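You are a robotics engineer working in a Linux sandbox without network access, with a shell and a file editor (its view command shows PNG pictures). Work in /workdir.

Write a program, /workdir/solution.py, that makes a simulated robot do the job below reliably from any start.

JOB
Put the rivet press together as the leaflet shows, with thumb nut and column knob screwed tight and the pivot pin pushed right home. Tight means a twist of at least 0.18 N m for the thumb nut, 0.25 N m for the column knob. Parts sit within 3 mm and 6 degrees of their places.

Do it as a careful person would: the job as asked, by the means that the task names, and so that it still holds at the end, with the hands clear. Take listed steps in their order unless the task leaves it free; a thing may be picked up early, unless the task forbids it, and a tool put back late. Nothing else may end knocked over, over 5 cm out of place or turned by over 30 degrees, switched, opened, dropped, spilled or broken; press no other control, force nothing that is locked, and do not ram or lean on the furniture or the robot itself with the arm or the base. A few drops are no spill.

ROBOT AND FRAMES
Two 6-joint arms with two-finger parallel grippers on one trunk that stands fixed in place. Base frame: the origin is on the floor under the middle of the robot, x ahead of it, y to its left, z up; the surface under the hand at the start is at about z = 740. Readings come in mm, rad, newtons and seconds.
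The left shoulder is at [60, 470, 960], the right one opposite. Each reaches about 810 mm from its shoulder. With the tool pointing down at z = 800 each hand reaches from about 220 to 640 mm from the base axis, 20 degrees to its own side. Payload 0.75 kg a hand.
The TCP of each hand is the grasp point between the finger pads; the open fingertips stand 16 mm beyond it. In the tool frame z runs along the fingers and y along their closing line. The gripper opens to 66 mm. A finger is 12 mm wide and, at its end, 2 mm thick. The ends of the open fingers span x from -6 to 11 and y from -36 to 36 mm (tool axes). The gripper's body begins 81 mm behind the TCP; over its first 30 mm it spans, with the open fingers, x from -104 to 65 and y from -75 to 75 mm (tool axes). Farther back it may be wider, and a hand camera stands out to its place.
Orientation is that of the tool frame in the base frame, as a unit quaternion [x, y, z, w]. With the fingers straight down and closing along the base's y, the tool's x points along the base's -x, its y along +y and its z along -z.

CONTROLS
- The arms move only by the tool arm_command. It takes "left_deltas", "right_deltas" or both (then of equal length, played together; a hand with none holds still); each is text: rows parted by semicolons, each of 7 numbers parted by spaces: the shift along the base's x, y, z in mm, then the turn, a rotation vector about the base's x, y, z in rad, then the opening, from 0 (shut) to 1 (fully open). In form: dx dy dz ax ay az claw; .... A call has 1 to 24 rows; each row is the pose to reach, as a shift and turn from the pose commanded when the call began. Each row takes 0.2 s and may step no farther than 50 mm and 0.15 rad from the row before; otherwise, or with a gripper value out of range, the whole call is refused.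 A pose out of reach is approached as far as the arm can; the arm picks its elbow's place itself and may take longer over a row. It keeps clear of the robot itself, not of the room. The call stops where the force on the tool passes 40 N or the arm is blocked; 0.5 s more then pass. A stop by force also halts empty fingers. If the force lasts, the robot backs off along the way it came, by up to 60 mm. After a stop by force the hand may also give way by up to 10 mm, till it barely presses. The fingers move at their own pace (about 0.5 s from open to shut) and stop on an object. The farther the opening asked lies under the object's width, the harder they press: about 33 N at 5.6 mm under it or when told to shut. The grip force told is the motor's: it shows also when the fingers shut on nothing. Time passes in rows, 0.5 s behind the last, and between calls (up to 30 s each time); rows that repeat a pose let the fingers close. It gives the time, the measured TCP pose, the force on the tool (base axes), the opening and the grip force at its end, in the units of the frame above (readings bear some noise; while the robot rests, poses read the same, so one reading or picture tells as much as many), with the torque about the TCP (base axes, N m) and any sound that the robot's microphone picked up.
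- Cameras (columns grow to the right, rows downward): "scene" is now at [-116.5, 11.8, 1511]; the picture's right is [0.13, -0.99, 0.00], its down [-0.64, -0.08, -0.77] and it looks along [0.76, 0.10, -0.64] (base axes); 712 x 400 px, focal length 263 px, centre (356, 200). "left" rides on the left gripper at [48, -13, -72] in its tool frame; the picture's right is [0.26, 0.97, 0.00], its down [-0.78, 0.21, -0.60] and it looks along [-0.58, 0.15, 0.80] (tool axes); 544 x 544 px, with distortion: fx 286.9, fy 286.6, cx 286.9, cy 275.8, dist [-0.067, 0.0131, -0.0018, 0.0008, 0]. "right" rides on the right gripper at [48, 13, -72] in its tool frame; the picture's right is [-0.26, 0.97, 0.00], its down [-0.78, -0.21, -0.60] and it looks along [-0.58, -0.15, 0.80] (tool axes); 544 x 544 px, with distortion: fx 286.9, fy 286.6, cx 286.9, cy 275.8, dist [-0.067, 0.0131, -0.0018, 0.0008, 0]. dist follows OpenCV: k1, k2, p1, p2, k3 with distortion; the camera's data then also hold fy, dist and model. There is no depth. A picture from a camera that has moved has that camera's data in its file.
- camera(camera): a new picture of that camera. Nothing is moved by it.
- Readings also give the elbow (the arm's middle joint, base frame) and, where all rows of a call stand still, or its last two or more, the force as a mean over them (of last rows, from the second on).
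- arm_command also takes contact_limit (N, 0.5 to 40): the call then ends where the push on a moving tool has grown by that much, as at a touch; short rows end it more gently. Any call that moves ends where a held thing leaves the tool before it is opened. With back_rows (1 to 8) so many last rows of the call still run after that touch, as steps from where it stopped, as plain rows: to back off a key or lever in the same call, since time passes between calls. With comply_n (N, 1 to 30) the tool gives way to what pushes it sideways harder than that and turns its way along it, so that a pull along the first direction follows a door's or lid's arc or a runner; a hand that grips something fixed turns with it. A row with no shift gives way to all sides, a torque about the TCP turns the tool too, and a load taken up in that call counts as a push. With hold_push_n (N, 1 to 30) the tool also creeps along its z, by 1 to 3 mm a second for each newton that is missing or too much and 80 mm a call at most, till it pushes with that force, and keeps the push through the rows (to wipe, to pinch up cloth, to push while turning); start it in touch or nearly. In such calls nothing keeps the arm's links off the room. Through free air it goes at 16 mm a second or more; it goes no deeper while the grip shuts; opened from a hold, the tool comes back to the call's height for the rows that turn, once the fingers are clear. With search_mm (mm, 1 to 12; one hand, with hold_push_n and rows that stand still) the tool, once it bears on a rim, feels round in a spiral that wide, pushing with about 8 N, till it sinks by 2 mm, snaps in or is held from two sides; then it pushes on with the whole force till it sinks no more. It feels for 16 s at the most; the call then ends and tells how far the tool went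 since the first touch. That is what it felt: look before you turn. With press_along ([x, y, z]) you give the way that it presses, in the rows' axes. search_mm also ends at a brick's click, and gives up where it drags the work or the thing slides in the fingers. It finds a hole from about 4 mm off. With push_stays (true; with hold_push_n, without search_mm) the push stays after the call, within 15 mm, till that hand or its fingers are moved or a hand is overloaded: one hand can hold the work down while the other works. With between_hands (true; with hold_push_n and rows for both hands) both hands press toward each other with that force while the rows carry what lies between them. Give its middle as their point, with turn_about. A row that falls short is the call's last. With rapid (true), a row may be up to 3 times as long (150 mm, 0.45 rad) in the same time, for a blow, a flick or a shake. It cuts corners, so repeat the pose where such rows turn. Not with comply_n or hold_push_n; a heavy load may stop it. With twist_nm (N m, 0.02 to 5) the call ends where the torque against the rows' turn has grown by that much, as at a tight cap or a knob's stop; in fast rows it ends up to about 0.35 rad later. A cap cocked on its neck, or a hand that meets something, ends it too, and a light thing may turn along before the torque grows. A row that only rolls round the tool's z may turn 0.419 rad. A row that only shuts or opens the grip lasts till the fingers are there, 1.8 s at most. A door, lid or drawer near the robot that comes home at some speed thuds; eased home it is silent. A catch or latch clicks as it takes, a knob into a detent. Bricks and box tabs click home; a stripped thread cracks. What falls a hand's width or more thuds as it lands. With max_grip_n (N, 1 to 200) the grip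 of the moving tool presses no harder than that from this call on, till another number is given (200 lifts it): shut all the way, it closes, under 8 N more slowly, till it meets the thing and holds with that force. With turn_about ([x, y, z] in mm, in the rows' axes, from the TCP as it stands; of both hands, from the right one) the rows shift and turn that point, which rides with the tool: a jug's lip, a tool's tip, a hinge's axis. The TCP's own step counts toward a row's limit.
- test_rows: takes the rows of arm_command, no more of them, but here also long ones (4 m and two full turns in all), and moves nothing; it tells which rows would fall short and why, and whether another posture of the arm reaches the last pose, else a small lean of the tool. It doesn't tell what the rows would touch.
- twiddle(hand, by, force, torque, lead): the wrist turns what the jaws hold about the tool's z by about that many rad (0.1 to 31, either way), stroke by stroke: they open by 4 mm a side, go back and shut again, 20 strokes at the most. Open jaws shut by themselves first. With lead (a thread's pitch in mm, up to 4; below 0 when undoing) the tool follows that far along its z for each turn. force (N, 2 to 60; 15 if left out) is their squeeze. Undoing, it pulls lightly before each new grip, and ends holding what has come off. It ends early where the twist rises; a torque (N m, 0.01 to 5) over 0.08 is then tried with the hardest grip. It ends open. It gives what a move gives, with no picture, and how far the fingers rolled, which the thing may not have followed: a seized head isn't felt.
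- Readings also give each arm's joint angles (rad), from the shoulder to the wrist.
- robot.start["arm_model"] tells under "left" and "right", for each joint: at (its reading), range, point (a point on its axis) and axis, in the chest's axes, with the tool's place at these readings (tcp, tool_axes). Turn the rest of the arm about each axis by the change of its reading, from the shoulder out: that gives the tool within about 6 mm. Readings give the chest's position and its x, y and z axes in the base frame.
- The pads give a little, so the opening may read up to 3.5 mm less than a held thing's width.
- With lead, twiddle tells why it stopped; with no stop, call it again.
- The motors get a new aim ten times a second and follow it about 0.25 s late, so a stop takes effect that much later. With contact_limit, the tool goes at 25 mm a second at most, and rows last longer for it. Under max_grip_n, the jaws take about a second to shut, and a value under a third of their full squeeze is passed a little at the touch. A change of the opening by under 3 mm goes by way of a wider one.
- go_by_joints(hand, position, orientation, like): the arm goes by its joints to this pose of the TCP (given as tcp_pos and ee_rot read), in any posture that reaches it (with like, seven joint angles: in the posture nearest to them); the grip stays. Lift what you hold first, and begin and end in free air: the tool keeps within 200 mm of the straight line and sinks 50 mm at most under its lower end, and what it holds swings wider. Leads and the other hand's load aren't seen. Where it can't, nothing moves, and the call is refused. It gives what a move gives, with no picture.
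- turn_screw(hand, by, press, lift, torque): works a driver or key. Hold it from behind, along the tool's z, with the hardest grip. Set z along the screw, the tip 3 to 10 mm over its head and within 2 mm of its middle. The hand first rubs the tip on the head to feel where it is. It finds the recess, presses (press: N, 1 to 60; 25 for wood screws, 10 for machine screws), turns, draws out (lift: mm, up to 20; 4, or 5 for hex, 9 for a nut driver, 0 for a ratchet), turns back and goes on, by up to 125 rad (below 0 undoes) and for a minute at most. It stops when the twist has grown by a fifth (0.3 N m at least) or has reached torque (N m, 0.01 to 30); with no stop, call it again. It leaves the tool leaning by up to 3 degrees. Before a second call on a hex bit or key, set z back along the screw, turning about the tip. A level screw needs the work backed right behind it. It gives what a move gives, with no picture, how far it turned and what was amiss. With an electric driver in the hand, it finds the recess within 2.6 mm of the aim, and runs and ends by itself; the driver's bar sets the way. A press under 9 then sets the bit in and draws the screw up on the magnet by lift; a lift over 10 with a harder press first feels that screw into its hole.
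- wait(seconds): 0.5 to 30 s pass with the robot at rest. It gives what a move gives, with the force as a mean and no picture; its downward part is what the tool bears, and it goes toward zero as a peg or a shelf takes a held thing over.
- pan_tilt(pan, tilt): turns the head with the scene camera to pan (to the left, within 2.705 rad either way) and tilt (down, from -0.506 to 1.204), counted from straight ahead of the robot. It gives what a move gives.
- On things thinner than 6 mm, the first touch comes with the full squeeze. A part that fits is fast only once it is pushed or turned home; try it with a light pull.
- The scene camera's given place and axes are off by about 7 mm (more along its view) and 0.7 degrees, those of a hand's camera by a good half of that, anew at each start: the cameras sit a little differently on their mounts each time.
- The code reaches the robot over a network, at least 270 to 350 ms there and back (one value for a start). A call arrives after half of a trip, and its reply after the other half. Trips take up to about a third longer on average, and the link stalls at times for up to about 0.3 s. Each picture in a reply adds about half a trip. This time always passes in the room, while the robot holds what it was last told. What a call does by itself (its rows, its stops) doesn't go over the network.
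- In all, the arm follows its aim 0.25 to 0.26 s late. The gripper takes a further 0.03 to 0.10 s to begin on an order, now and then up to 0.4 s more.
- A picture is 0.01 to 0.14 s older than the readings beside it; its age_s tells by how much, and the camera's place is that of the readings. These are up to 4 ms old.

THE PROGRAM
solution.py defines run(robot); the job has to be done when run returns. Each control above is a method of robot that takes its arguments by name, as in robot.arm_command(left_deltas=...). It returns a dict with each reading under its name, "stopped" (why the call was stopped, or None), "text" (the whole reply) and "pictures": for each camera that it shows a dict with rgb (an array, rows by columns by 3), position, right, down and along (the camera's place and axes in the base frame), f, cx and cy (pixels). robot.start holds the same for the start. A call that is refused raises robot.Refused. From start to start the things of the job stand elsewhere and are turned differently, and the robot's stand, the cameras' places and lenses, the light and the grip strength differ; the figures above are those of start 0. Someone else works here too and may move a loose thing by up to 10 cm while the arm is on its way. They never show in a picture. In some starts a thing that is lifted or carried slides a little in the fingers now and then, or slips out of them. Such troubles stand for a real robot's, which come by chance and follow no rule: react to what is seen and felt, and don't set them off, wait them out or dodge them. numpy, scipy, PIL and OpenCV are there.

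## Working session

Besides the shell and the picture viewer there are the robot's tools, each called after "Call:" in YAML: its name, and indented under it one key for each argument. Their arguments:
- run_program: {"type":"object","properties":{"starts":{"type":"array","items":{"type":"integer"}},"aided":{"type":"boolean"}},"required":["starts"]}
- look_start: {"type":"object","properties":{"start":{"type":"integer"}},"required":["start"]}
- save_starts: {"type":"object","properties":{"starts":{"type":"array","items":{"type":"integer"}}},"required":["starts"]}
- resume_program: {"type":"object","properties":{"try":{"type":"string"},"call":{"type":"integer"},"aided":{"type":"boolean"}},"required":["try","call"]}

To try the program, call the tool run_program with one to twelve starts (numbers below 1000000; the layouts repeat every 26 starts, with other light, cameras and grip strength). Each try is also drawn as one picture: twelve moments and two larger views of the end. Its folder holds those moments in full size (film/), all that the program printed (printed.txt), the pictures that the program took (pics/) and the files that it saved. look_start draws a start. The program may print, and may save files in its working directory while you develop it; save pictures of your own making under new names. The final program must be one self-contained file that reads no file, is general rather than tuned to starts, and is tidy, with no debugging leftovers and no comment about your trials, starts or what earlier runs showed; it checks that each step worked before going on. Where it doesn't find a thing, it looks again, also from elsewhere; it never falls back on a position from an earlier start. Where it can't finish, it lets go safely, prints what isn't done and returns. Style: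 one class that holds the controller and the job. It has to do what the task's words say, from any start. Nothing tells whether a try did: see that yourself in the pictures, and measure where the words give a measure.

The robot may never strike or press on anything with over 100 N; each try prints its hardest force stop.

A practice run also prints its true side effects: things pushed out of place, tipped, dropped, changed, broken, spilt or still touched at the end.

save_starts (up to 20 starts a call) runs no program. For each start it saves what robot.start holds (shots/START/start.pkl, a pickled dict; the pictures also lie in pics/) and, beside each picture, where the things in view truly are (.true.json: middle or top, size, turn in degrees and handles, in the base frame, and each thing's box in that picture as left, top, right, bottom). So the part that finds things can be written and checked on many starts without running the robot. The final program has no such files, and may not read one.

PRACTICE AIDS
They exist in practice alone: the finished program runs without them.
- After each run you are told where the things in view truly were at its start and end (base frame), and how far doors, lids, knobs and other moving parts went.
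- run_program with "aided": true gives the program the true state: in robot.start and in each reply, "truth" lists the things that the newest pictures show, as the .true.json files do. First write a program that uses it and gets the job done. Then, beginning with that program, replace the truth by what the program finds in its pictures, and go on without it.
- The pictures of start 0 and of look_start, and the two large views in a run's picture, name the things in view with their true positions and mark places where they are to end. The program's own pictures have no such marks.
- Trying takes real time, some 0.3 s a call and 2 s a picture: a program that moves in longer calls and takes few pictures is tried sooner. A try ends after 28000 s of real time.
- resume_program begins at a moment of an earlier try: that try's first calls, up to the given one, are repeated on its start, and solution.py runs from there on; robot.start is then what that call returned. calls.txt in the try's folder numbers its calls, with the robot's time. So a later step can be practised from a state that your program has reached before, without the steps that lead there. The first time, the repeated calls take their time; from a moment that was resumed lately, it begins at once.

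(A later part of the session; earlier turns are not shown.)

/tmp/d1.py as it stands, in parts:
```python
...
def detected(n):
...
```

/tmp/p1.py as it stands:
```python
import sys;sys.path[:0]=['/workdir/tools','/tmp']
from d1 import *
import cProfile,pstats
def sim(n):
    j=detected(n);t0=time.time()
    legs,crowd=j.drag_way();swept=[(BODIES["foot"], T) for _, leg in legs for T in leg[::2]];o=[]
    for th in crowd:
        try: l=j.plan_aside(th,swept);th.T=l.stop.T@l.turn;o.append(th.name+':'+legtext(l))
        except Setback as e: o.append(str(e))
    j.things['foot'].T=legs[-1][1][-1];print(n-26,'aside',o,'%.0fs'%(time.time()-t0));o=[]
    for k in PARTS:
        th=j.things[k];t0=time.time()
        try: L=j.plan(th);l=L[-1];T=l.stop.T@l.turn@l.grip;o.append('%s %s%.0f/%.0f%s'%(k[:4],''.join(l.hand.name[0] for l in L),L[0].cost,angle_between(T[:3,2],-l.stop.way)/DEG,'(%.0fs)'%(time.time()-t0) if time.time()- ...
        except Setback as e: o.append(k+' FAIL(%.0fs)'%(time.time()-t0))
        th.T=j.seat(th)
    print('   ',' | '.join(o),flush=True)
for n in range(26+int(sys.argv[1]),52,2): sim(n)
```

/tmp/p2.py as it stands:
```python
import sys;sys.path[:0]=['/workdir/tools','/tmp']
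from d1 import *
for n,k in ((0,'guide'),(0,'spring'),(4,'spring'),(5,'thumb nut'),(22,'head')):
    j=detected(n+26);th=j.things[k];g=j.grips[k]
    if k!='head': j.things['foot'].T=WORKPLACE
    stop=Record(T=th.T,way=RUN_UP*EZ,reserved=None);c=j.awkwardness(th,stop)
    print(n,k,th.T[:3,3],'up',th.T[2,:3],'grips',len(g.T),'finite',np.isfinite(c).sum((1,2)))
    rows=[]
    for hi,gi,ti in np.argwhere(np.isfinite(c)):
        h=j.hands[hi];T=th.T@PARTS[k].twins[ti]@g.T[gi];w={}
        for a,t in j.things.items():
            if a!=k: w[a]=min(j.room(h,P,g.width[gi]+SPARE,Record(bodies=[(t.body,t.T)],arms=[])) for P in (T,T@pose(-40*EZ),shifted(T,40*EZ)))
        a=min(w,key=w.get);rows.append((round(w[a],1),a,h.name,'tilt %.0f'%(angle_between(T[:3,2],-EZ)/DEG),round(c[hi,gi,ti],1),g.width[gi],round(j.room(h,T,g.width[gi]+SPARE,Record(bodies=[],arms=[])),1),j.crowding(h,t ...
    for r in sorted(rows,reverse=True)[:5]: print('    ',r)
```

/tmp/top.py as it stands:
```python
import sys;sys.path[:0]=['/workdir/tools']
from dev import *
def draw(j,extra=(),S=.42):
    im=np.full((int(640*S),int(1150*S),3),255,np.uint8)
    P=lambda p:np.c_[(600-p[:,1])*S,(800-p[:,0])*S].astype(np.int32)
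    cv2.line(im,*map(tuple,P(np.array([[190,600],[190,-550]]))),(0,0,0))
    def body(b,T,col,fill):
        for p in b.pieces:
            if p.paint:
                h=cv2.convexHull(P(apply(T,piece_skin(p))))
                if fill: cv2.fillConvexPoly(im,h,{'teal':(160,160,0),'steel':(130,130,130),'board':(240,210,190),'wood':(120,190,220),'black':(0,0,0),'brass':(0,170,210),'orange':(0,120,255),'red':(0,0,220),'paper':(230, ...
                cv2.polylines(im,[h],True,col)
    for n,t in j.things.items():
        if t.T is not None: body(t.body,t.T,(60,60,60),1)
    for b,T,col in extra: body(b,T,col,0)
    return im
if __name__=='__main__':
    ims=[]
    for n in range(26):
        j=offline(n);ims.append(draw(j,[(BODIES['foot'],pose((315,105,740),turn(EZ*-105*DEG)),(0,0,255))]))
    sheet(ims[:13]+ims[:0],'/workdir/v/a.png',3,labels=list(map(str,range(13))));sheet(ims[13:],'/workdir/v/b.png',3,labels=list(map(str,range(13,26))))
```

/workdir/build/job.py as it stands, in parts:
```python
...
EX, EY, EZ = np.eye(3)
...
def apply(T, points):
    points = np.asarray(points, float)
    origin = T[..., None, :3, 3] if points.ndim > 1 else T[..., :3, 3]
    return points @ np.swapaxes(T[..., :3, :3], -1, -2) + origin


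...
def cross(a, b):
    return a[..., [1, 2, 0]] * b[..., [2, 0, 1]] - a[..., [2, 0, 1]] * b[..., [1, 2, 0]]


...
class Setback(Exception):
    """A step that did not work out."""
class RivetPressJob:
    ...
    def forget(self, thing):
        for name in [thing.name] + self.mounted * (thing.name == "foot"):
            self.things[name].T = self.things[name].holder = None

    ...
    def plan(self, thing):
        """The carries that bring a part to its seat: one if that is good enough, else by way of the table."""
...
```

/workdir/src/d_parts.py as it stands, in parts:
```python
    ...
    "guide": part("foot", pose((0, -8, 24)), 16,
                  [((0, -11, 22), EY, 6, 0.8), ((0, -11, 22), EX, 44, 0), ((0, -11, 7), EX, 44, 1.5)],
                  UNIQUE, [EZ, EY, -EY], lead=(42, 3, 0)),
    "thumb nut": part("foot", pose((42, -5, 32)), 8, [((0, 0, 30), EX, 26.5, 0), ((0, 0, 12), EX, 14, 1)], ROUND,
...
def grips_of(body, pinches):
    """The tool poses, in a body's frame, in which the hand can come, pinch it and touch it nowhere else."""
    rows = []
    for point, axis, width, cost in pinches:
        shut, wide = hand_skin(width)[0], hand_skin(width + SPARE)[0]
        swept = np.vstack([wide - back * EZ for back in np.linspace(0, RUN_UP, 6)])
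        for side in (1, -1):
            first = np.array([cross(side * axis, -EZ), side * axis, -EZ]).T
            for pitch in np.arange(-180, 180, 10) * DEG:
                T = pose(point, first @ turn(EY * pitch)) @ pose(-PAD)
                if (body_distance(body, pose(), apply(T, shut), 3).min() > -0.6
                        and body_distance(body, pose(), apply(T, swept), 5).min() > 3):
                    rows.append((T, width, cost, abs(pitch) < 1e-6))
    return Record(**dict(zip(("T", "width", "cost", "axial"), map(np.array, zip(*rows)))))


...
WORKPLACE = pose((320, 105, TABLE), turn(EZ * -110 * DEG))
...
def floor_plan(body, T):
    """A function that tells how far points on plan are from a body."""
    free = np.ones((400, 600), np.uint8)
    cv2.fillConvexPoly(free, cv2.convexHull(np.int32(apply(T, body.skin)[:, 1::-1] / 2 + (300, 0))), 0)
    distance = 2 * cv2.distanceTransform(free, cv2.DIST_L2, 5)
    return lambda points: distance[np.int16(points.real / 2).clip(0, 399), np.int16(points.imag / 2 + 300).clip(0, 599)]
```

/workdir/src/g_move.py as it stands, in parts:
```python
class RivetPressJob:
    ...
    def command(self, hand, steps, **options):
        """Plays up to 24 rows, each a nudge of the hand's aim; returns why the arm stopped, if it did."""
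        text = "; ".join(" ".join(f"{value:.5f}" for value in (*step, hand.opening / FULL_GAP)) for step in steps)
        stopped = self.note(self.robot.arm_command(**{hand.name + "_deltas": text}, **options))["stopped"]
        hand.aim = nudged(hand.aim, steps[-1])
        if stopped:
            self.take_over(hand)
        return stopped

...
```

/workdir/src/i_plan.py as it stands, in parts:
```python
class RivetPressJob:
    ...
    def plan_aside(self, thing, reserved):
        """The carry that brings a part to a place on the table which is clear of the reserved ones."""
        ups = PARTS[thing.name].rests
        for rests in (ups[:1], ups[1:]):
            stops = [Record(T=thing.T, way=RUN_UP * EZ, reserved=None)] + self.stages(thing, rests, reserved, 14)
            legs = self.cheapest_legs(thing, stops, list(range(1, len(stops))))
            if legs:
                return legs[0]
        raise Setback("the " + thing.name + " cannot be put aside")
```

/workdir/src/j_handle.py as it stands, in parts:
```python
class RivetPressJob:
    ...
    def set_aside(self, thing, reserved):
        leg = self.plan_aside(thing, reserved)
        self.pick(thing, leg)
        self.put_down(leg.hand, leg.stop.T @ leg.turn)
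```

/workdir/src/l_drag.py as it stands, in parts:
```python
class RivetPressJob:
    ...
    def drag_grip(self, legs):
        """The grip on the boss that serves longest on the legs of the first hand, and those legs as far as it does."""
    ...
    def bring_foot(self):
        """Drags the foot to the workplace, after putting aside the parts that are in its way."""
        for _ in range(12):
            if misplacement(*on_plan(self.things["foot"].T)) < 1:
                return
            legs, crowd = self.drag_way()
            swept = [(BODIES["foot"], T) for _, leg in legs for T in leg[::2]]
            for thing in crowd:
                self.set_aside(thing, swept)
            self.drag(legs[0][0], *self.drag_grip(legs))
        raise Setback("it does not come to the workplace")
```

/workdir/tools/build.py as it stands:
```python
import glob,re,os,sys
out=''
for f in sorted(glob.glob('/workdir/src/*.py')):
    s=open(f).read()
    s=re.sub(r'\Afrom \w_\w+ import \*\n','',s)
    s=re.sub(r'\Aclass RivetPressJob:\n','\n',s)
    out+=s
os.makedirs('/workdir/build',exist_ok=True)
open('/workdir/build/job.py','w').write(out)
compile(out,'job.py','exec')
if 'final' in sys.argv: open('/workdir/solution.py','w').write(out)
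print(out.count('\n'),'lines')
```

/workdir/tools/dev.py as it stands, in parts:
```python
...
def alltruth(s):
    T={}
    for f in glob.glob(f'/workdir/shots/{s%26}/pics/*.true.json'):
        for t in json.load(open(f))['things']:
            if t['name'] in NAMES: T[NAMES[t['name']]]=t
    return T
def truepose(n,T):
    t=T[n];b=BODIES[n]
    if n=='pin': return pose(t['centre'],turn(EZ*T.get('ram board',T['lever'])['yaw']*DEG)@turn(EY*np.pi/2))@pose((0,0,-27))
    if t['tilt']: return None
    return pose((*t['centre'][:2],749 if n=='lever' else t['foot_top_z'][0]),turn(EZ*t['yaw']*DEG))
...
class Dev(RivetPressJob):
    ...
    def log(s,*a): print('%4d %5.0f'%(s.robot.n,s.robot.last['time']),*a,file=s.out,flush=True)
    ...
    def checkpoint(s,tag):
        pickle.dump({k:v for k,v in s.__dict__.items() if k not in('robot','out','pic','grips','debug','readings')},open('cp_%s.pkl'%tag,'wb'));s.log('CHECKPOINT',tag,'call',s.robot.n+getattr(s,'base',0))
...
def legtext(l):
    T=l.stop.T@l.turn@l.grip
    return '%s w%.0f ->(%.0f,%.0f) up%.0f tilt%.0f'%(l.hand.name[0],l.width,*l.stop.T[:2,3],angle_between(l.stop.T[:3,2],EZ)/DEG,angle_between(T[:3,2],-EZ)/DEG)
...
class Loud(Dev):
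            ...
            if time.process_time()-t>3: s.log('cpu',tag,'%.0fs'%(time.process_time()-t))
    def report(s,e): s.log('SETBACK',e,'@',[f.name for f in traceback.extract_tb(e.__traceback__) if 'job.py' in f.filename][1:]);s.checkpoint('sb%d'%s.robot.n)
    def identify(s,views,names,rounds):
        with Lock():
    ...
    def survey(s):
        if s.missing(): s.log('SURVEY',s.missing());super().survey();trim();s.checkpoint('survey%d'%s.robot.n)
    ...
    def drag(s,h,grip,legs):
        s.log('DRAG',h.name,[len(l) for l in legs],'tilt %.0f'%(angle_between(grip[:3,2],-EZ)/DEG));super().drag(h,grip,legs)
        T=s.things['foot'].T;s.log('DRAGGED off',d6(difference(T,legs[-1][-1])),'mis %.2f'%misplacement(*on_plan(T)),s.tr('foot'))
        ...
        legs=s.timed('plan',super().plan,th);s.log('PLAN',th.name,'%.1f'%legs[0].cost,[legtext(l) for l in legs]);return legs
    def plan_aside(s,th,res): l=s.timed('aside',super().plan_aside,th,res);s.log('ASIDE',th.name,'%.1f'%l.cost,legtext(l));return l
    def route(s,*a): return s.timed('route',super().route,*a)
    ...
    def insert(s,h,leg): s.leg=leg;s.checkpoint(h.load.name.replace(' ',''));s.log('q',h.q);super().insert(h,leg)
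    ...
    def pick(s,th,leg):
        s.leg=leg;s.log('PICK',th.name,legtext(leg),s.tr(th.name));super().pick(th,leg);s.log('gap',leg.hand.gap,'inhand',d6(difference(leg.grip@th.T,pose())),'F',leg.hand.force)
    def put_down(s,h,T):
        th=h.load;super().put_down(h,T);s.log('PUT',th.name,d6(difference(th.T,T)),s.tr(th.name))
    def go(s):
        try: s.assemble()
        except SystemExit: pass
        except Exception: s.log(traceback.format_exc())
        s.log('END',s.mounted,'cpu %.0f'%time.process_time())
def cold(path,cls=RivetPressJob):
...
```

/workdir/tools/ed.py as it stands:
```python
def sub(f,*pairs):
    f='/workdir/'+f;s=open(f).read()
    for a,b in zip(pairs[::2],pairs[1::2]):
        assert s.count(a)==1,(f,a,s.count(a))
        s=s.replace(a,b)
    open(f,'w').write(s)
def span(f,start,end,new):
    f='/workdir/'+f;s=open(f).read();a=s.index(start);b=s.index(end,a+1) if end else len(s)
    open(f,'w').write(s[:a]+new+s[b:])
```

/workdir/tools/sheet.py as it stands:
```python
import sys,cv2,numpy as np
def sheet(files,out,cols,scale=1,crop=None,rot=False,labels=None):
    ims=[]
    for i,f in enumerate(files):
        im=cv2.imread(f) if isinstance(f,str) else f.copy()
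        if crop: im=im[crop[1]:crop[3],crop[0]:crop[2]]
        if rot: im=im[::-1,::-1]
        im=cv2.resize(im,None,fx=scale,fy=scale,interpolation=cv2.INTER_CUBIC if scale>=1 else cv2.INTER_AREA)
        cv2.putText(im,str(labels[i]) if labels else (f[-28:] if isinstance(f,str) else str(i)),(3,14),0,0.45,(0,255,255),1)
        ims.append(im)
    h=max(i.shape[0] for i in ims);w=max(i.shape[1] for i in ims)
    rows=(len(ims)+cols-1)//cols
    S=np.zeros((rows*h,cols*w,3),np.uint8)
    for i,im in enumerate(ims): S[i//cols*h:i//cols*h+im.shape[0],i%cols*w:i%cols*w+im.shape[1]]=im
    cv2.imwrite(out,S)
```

```bash
cd /workdir; python3 - <<'E'
import sys;sys.path.insert(0,'tools')
from ed import *
sub('src/d_parts.py','''                  [((0, -11, 22), EY, 6, 0.8), ((0, -11, 22), EX, 44, 0), ((0, -11, 7), EX, 44, 1.5)],
''','''                  [((0, -11, 22), EY, 6, 0.8), ((0, -11, 22), EX, 44, 0), ((0, -11, 7), EX, 44, 1.5),
                   ((0, -6, 24), EX, 44, 3)],
''','''    distance = 2 * cv2.distanceTransform(free, cv2.DIST_L2, 5)
''','''    distance = 2 * (cv2.distanceTransform(free, cv2.DIST_L2, 5) - cv2.distanceTransform(1 - free, cv2.DIST_L2, 5))
''','how far points on plan are from a body.','how far points on plan are outside a body.')
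sub('src/i_plan.py','''        """The carry that brings a part to a place on the table which is clear of the reserved ones."""''','''        """The carry that brings a part to a place on the table which is clear of the reserved ones, or None."""''',
'''        raise Setback("the " + thing.name + " cannot be put aside")''','''        return None''')
sub('src/j_handle.py','''        leg = self.plan_aside(thing, reserved)
        self.pick(thing, leg)
        self.put_down(leg.hand, leg.stop.T @ leg.turn)''','''        """Moves a part clear of the reserved places; tells whether there was a grip for that."""
        leg = self.plan_aside(thing, reserved)
        if leg:
            self.pick(thing, leg)
            self.put_down(leg.hand, leg.stop.T @ leg.turn)
        return bool(leg)''')
sub('src/l_drag.py','''        for _ in range(12):
            if misplacement''','''        for _ in range(12):
            self.survey()
            if misplacement''','''            for thing in crowd:
                self.set_aside(thing, swept)
            self.drag(legs[0][0], *self.drag_grip(legs))
''','''            leaning_on_it = [thing for thing in crowd if not self.set_aside(thing, swept)]
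            self.drag(legs[0][0], *self.drag_grip(legs))
            for thing in leaning_on_it:
                self.forget(thing)
''')
sub('tools/dev.py',"s.log('ASIDE',th.name,'%.1f'%l.cost,legtext(l));return l","s.log('ASIDE',th.name,l and '%.1f'%l.cost,l and legtext(l));return l")
sub('/tmp/p1.py',"except Setback as e: o.append(str(e))\n    j.things","except AttributeError as e: o.append(th.name+' STUCK')\n    j.things")
E
python3 tools/build.py; (python3 /tmp/p1.py 0 > /tmp/o0.txt 2>&1 &  python3 /tmp/p1.py 1 > /tmp/o1.txt 2>&1; wait); cat /tmp/o0.txt /tmp/o1.txt
```

```text
2120 lines
0 aside [] 2s
    die l3/10 | guide FAIL(1s) | thum l3/0 | spac l4/40 | head l4/20 | knob l3/0 | spri r6/40 | ram r6/50 | leve rl6/10 | pin r6/40
2 aside [] 2s
    die l3/10 | guid l3/10 | thum l3/0 | spac l3/10 | head r6/40 | knob ll6/0 | spri r7/50 | ram l6/50 | leve rl6/0 | pin r5/40
4 aside [] 2s
    die l3/0 | guid l3/10 | thum l3/0 | spac l3/10 | head l8/50 | knob ll5/0 | spri r6/50 | ram l3/10 | leve rl6/10 | pin r6/40
6 aside ['die:l w22 ->(345,-75) up0 tilt20'] 2s
    die l4/10 | guid l3/10 | thum l3/0 | spac l5/50 | head rl7/20 | knob l4/0 | spri r5/40 | ram r6/50 | leve rl6/10 | pin r6/40
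8 aside ['spring:r w21 ->(270,-275) up0 tilt10'] 2s
    die l3/0 | guid l3/0 | thum ll5/0 | spac l4/40 | head rl6/10 | knob ll6/0 | spri r6/50 | ram r6/50 | leve rl6/0 | pin r6/40
10 aside [] 2s
    die l3/0 | guid l3/0 | thum l3/0 | spac l3/0 | head l6/30 | knob l3/0 | spri r5/50 | ram r6/60 | leve rl6/0 | pin r6/40
12 aside ['spacer:r w36 ->(295,-100) up0 tilt10'] 2s
    die l5/20 | guid l3/0 | thum l3/0 | spac l3/20 | head rl7/30 | knob l3/0 | spri r5/40 | ram l3/30 | leve rl6/10 | pin r6/40
14 aside [] 2s
    die l3/0 | guid l3/0 | thum l3/0 | spac l4/30 | head l4/20 | knob ll5/0 | spri r5/40 | ram r6/50 | leve rl6/10 | pin r6/40
16 aside ['die:l w22 ->(370,350) up0 tilt0'] 2s
    die l3/0 | guid l3/10 | thum ll5/0 | spac l3/0 | head rl7/20 | knob ll6/0 | spri l3/10 | ram r6/60 | leve rl6/0 | pin r6/40
18 aside ['spacer:l w36 ->(320,275) up0 tilt0'] 2s
    die l3/0 | guid l3/0 | thum l3/0 | spac l3/0 | head r6/30 | knob l3/0 | spri r6/50 | ram r7/50 | leve rl6/0 | pin r6/40
20 aside ['head:r w32 ->(470,-325) up0 tilt10'] 2s
    die l3/10 | guid l3/10 | thum l3/0 | spac l4/50 | head r7/50 | knob ll6/0 | spri l3/20 | ram l3/30 | leve rl6/10 | pin r5/40
Traceback (most recent call last):
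  File "/tmp/p1.py", line 17, in <module>
    for n in range(26+int(sys.argv[1]),52,2): sim(n)
                                              ~~~^^^
  File "/tmp/p1.py", line 8, in sim
    try: l=j.plan_aside(th,swept);th.T=l.stop.T@l.turn;o.append(th.name+':'+legtext(l))
                                       ^^^^^^
AttributeError: 'NoneType' object has no attribute 'stop'
1 aside ['spring:l w21 ->(345,325) up0 tilt0'] 2s
    die l3/0 | guid l3/0 | thum l3/0 | spac l3/0 | head r7/50 | knob lrl10/0 | spri l3/0 | ram r6/50 | leve rl6/10 | pin r6/40
3 aside ['die:l w22 ->(270,350) up0 tilt10'] 2s
    die l3/10 | guid l3/10 | thum l3/0 | spac l4/30 | head r6/30 | knob lll11/0 | spri r5/50 | ram l3/20 | leve rl6/10 | pin r6/40
5 aside [] 2s
    die l4/20 | guid l3/10 | thum ll7/0 | spac l3/0 | head r5/30 | knob ll6/0 | spri r6/50 | ram l5/50 | leve rl6/10 | pin r6/40
7 aside ['die:r w22 ->(320,-275) up0 tilt0', 'ram:r w24 ->(270,-375) up0 tilt10'] 2s
    die r4/30 | guid l3/10 | thum ll6/0 | spac l3/10 | head r6/40 | knob ll6/0 | spri rl6/10 | ram r6/50 | leve rl6/10 | pin r6/40
9 aside [] 2s
    die l3/10 | guid l3/0 | thum l3/0 | spac l3/0 | head rl7/30 | knob ll5/0 | spri r6/50 | ram r6/60 | leve rl6/10 | pin r6/40
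11 aside ['spacer:l w36 ->(320,300) up0 tilt0'] 3s
    die l3/0 | guid l3/10 | thum l4/0 | spac l3/0 | head l3/10 | knob ll5/0 | spri l4/30 | ram r6/50 | leve rl6/0 | pin r5/40
13 aside ['spacer:l w36 ->(270,375) up0 tilt50'] 2s
    die l3/10 | guid l3/10 | thum ll5/0 | spac l3/10 | head r7/40 | knob ll5/0 | spri r6/50 | ram r7/50 | leve rl6/0 | pin r6/40
15 aside [] 2s
    die l3/0 | guid l3/10 | thum l3/0 | spac l3/0 | head r6/40 | knob ll5/0 | spri r5/40 | ram r6/50 | leve rl6/10 | pin r5/40
17 aside ['die:l w22 ->(295,-75) up0 tilt20', 'spring:r w21 ->(345,-325) up0 tilt10'] 2s
    die l3/10 | guid l3/10 | thum ll5/0 | spac l5/60 | head rl8/20 | knob l3/0 | spri r5/40 | ram l5/50 | leve rl6/10 | pin r6/40
19 aside [] 2s
    die l3/10 | guid l3/0 | thum l3/0 | spac l3/10 | head rl6/10 | knob lll10/0 | spri r7/40 | ram r6/60 | leve rl6/10 | pin r6/40
21 aside ['spacer:l w36 ->(320,275) up0 tilt0', 'ram:r w24 ->(370,-375) up0 tilt10'] 2s
    die l3/0 | guid l3/10 | thum l3/0 | spac l3/0 | head r5/30 | knob ll5/0 | spri r6/50 | ram r6/50 | leve rl6/10 | pin r5/40
23 aside ['ram:l w24 ->(270,-100) up0 tilt20'] 2s
    die l3/0 | guid l3/20 | thum l3/0 | spac l3/0 | head r7/40 | knob l3/0 | spri r6/50 | ram l3/10 | leve rl6/10 | pin r6/40
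25 aside ['spacer:l w36 ->(295,300) up0 tilt0', 'spring:l w21 ->(295,-75) up0 tilt20'] 2s
    die r4/30 | guid l3/10 | thum l3/0 | spac l3/0 | head r5/30 | knob ll5/0 | spri l3/10 | ram r7/50 | leve rl6/10 | pin r5/40Traceback (most recent call last):
  File "<stdin>", line 31, in <module>
  File "/workdir/tools/ed.py", line 2, in sub
    f='/workdir/'+f;s=open(f).read()
                      ~~~~^^^
FileNotFoundError: [Errno 2] No such file or directory: '/workdir//tmp/p1.py'
```

```bash
cd /workdir; sed -i 's/except Setback as e: o.append(str(e))/except AttributeError as e: o.append(th.name+" STUCK")/' /tmp/p1.py; sed -i 's/^for n in range(26+int(sys.argv\[1\]),52,2): sim(n)/for n in sys.argv[1:]: sim(int(n)+26)/' /tmp/p1.py; python3 /tmp/p1.py 22 24; sed -i "s/for n,k in (.*/for n,k in ((0,'guide'),):/" /tmp/p2.py; python3 /tmp/p2.py; python3 - <<'E'
import sys;sys.path[:0]=['/workdir/tools','/tmp']
from d1 import *
j=detected(26);th=j.things['guide'];print(th.T, apply(th.T,th.body.point).min(0), alltruth(0)['guide'])
g=j.grips['guide']
for T,w,c in zip(g.T,g.width,g.cost):
    if c==3: P=th.T@T;print(T[:3,2],P[:3,2],P[2,3], apply(P,FINGER[0].corners)[:,2].min())
E
```

```text
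22 aside ['head STUCK'] 2s
    die l3/0 | guid l3/10 | thum l3/0 | spac l3/0 | head l5/10 | knob ll5/0 | spri r5/40 | ram r6/50 | leve rl6/10 | pin r6/40
24 aside [] 2s
    die l3/0 | guid l3/10 | thum lrl13/0 | spac l3/10 | head l5/30 | knob l3/0 | spri l3/30 | ram l3/30 | leve rl6/10 | pin r5/40
0 guide [419.6 173.2 753.6] up [-0.1  1.  -0. ] grips 119 finite [7 0]
     (np.float64(-0.4), 'foot', 'left', 'tilt 21', np.float64(0.2), np.int64(44), np.float64(-0.4), inf)
     (np.float64(-0.4), 'foot', 'left', 'tilt 21', np.float64(0.1), np.int64(44), np.float64(-0.4), inf)
     (np.float64(-0.8), 'foot', 'left', 'tilt 30', np.float64(0.3), np.int64(44), np.float64(-0.8), inf)
     (np.float64(-0.8), 'foot', 'left', 'tilt 30', np.float64(0.2), np.int64(44), np.float64(-0.8), inf)
     (np.float64(-0.9), 'die board', 'left', 'tilt 4', np.float64(0.1), np.int64(44), np.float64(1.0), inf)
[[ -1.   -0.1   0.2 419.6]
 [  0.2   0.    1.  173.2]
 [ -0.1   1.   -0.  753.6]
 [  0.    0.    0.    1. ]] [366.9 162.6 738. ] {'name': 'edge guide', 'centre': [412.0, 189.0, 755.0], 'size': [106.0, 28.0, 32.0], 'yaw': 169.0, 'tilt': 90, 'foot_top_z': [738.0, 772.0], 'box': [312, 161, 369, 250]}
[ 0. -1. -0.] [ 0.1 -0.  -1. ] 759.4786687758117 742.8978857335613
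[ 0.  -1.  -0.2] [ 0.  -0.2 -1. ] 758.8202509491625 742.120995498508
[ 0.  -0.9 -0.3] [-0.  -0.4 -0.9] 757.8184713048092 741.5047519644775
[ 0.  -0.9 -0.5] [-0.  -0.5 -0.9] 756.5037684103204 741.0678793794168
[ 0.  -0.8 -0.6] [-0.1 -0.6 -0.8] 754.9160888478734 740.823651895755
[ 0.  -0.6 -0.8] [-0.1 -0.8 -0.6] 753.1036734575684 740.779490241998
[ 0.  -0.5 -0.9] [-0.1 -0.9 -0.5] 751.1215915639137 740.9367362476486
[ 0.  -0.3 -0.9] [-0.2 -0.9 -0.3] 749.0300677222659 739.5784243202606
[ 0.  -0.2 -1. ] [-0.2 -1.  -0.2] 746.8926518261915 727.8156353866684
[ 0.  0. -1.] [-0.2 -1.   0. ] 744.7742881761078 716.6367133430385
[ 0.   0.2 -1. ] [-0.2 -1.   0.2] 742.7393421795792 706.3813240788594
[ 0.   0.3 -0.9] [-0.2 -0.9  0.3] 740.8496446409777 696.8161065753497
[ 0.   0.5 -0.9] [-0.2 -0.8  0.5] 739.1626130637807 688.0558023916285
[ 0.   0.6 -0.8] [-0.2 -0.7  0.6] 737.729507048782 681.0874475039776
[ 0.   0.8 -0.6] [-0.2 -0.6  0.8] 736.5938707970608 676.1227718495007
[ 0.   0.9 -0.5] [-0.2 -0.5  0.9] 735.790210041466 673.3126245857122
[ 0.   0.9 -0.3] [-0.1 -0.3  0.9] 735.3429436073844 672.7423906152189
[ 0.   1.  -0.2] [-0.1 -0.2  1. ] 735.2656614590878 674.4293962086622
[ 0.  1. -0.] [-0.1  0.   1. ] 735.5607117755455 677.0687652128269
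[0.  1.  0.2] [-0.   0.2  1. ] 736.2191296021947 675.6195577021189
[0.  0.9 0.3] [0.  0.4 0.9] 737.220909246548 676.3380497968848
[0.  0.9 0.5] [0.  0.5 0.9] 735.8219447200049 674.3761786353776
[0.  0.9 0.3] [0.  0.4 0.9] 735.3565247550158 673.6934696017663
[0.  1.  0.2] [-0.   0.2  1. ] 735.2606764195134 675.2687637725688
[ 0.  1. -0.] [-0.1  0.   1. ] 735.5373120166702 678.3127009102051
[ 0.   1.  -0.2] [-0.1 -0.2  1. ] 736.178026113851 676.7561992851197
[ 0.   0.9 -0.3] [-0.1 -0.3  0.9] 737.16335093743 677.3667600652792
[ 0.   0.9 -0.5] [-0.2 -0.5  0.9] 738.463347891241 680.1258316703373
[ 0.   0.8 -0.6] [-0.2 -0.6  0.8] 740.0385172256729 684.9495811057319
[ 0.   0.6 -0.8] [-0.2 -0.7  0.6] 741.8409982175729 691.6914411858035
[ 0.   0.5 -0.9] [-0.2 -0.8  0.5] 743.8160233941016 700.1465639035649
[ 0.   0.3 -0.9] [-0.2 -0.9  0.3] 745.9035826146812 710.0580446337354
[ 0.   0.2 -1. ] [-0.2 -1.   0.2] 748.0402464487503 721.1247280497802
[ 0.  0. -1.] [-0.2 -1.   0. ] 750.1610934469146 732.9662321330339
[ 0.  -0.2 -1. ] [-0.2 -1.  -0.2] 752.2016827463356 741.4972973634889
[ 0.  -0.3 -0.9] [-0.2 -0.9 -0.3] 754.1000120737381 741.4021791076382
[ 0.  -0.5 -0.9] [-0.1 -0.9 -0.5] 755.79840165311 741.0483032828917
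[ 0.  -0.6 -0.8] [-0.1 -0.8 -0.6] 757.2452467765088 740.8910572772413
[ 0.  -0.8 -0.6] [-0.1 -0.6 -0.8] 758.3965857869989 740.9352189309982
[ 0.  -0.9 -0.5] [-0.  -0.5 -0.9] 759.2174358313522 741.1794464146599
[ 0.  -0.9 -0.3] [-0.  -0.4 -0.9] 759.6828557963413 741.6163189997206
[ 0.  -1.  -0.2] [ 0.  -0.2 -1. ] 759.7787041318438 742.2325625337513
```

View /workdir/start0/pics/000_left.png

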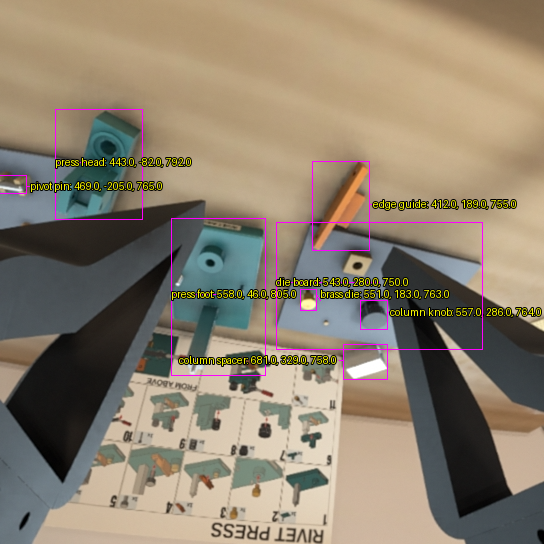

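```bash
cd /workdir; python3 - <<'E'
import sys;sys.path.insert(0,'tools')
from ed import *
sub('src/d_parts.py','''                   ((0, -6, 24), EX, 44, 3)],''','''                   ((0, -6, 24), EX, 44, 3), ((0, 6, 4), EZ, 8, 1)],''',
'''        for side in (1, -1):
            first = np.array([cross(side * axis, -EZ), side * axis, -EZ]).T''','''        ahead = -EY if axis[2] else -EZ
        for side in (1, -1):
            first = np.array([cross(side * axis, ahead), side * axis, ahead]).T''')
E
python3 tools/build.py; python3 /tmp/p1.py 0; python3 - <<'E'
import sys;sys.path[:0]=['/workdir/tools','/tmp']
from d1 import *
j=detected(26);th=j.things['guide'];j.things['foot'].T=WORKPLACE
for l in j.plan(th): print(legtext(l),l.cost)
E
```

```text
2121 lines
0 aside [] 2s
    die l3/10 | guid lrl18/10 | thum l3/0 | spac l4/40 | head l4/20 | knob l3/0 | spri r6/40 | ram r6/50 | leve rl6/10 | pin r6/40
l w8 ->(262,-36) up90 tilt0 17.095936039860387
r w44 ->(270,-50) up0 tilt40 17.095936039860387
l w44 ->(312,108) up0 tilt10 17.095936039860387
```

```bash
cd /workdir; python3 - <<'E'
import sys;sys.path.insert(0,'tools')
from ed import *
sub('tools/dev.py',"""s.checkpoint('sb%d'%s.robot.n)
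""","""s.checkpoint('sb%d'%s.robot.n);s.sb+=1
    sb=0;max_sb=4;limit=4500
    def note(s,r):
        if hasattr(s,'t0') and (time.time()-s.t0>s.limit or s.sb>=s.max_sb or os.path.exists('/tmp/STOP')): s.log('LIMIT');s.sb=0;s.limit=1e9;raise SystemExit
        return super().note(r)
""","s.log('END',s.mounted,'cpu %.0f'%time.process_time())","s.log('END',s.mounted,'cpu %.0f real %.0f'%(time.process_time(),time.time()-s.t0))")
sub('src/g_move.py','''        stopped = self.note(self.robot.arm_command(**{hand.name + "_deltas": text}, **options))["stopped"]
''','''        try:
            stopped = self.note(self.robot.arm_command(**{hand.name + "_deltas": text}, **options))["stopped"]
        except self.robot.Refused as refusal:
            raise Setback(str(refusal)) from refusal
''')
E
python3 tools/build.py
cat > solution.py <<'E'
import sys;sys.path[:0]=['/workdir/tools']
from dev import *
def run(robot):
    j=Loud(robot);j.limit=2400;j.max_sb=3;j.go()
E
free -m
```

```text
2124 lines
               total        used        free      shared  buff/cache   available
Mem:            3987         366        3510          13         330        3620
Swap:              0           0           0
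```

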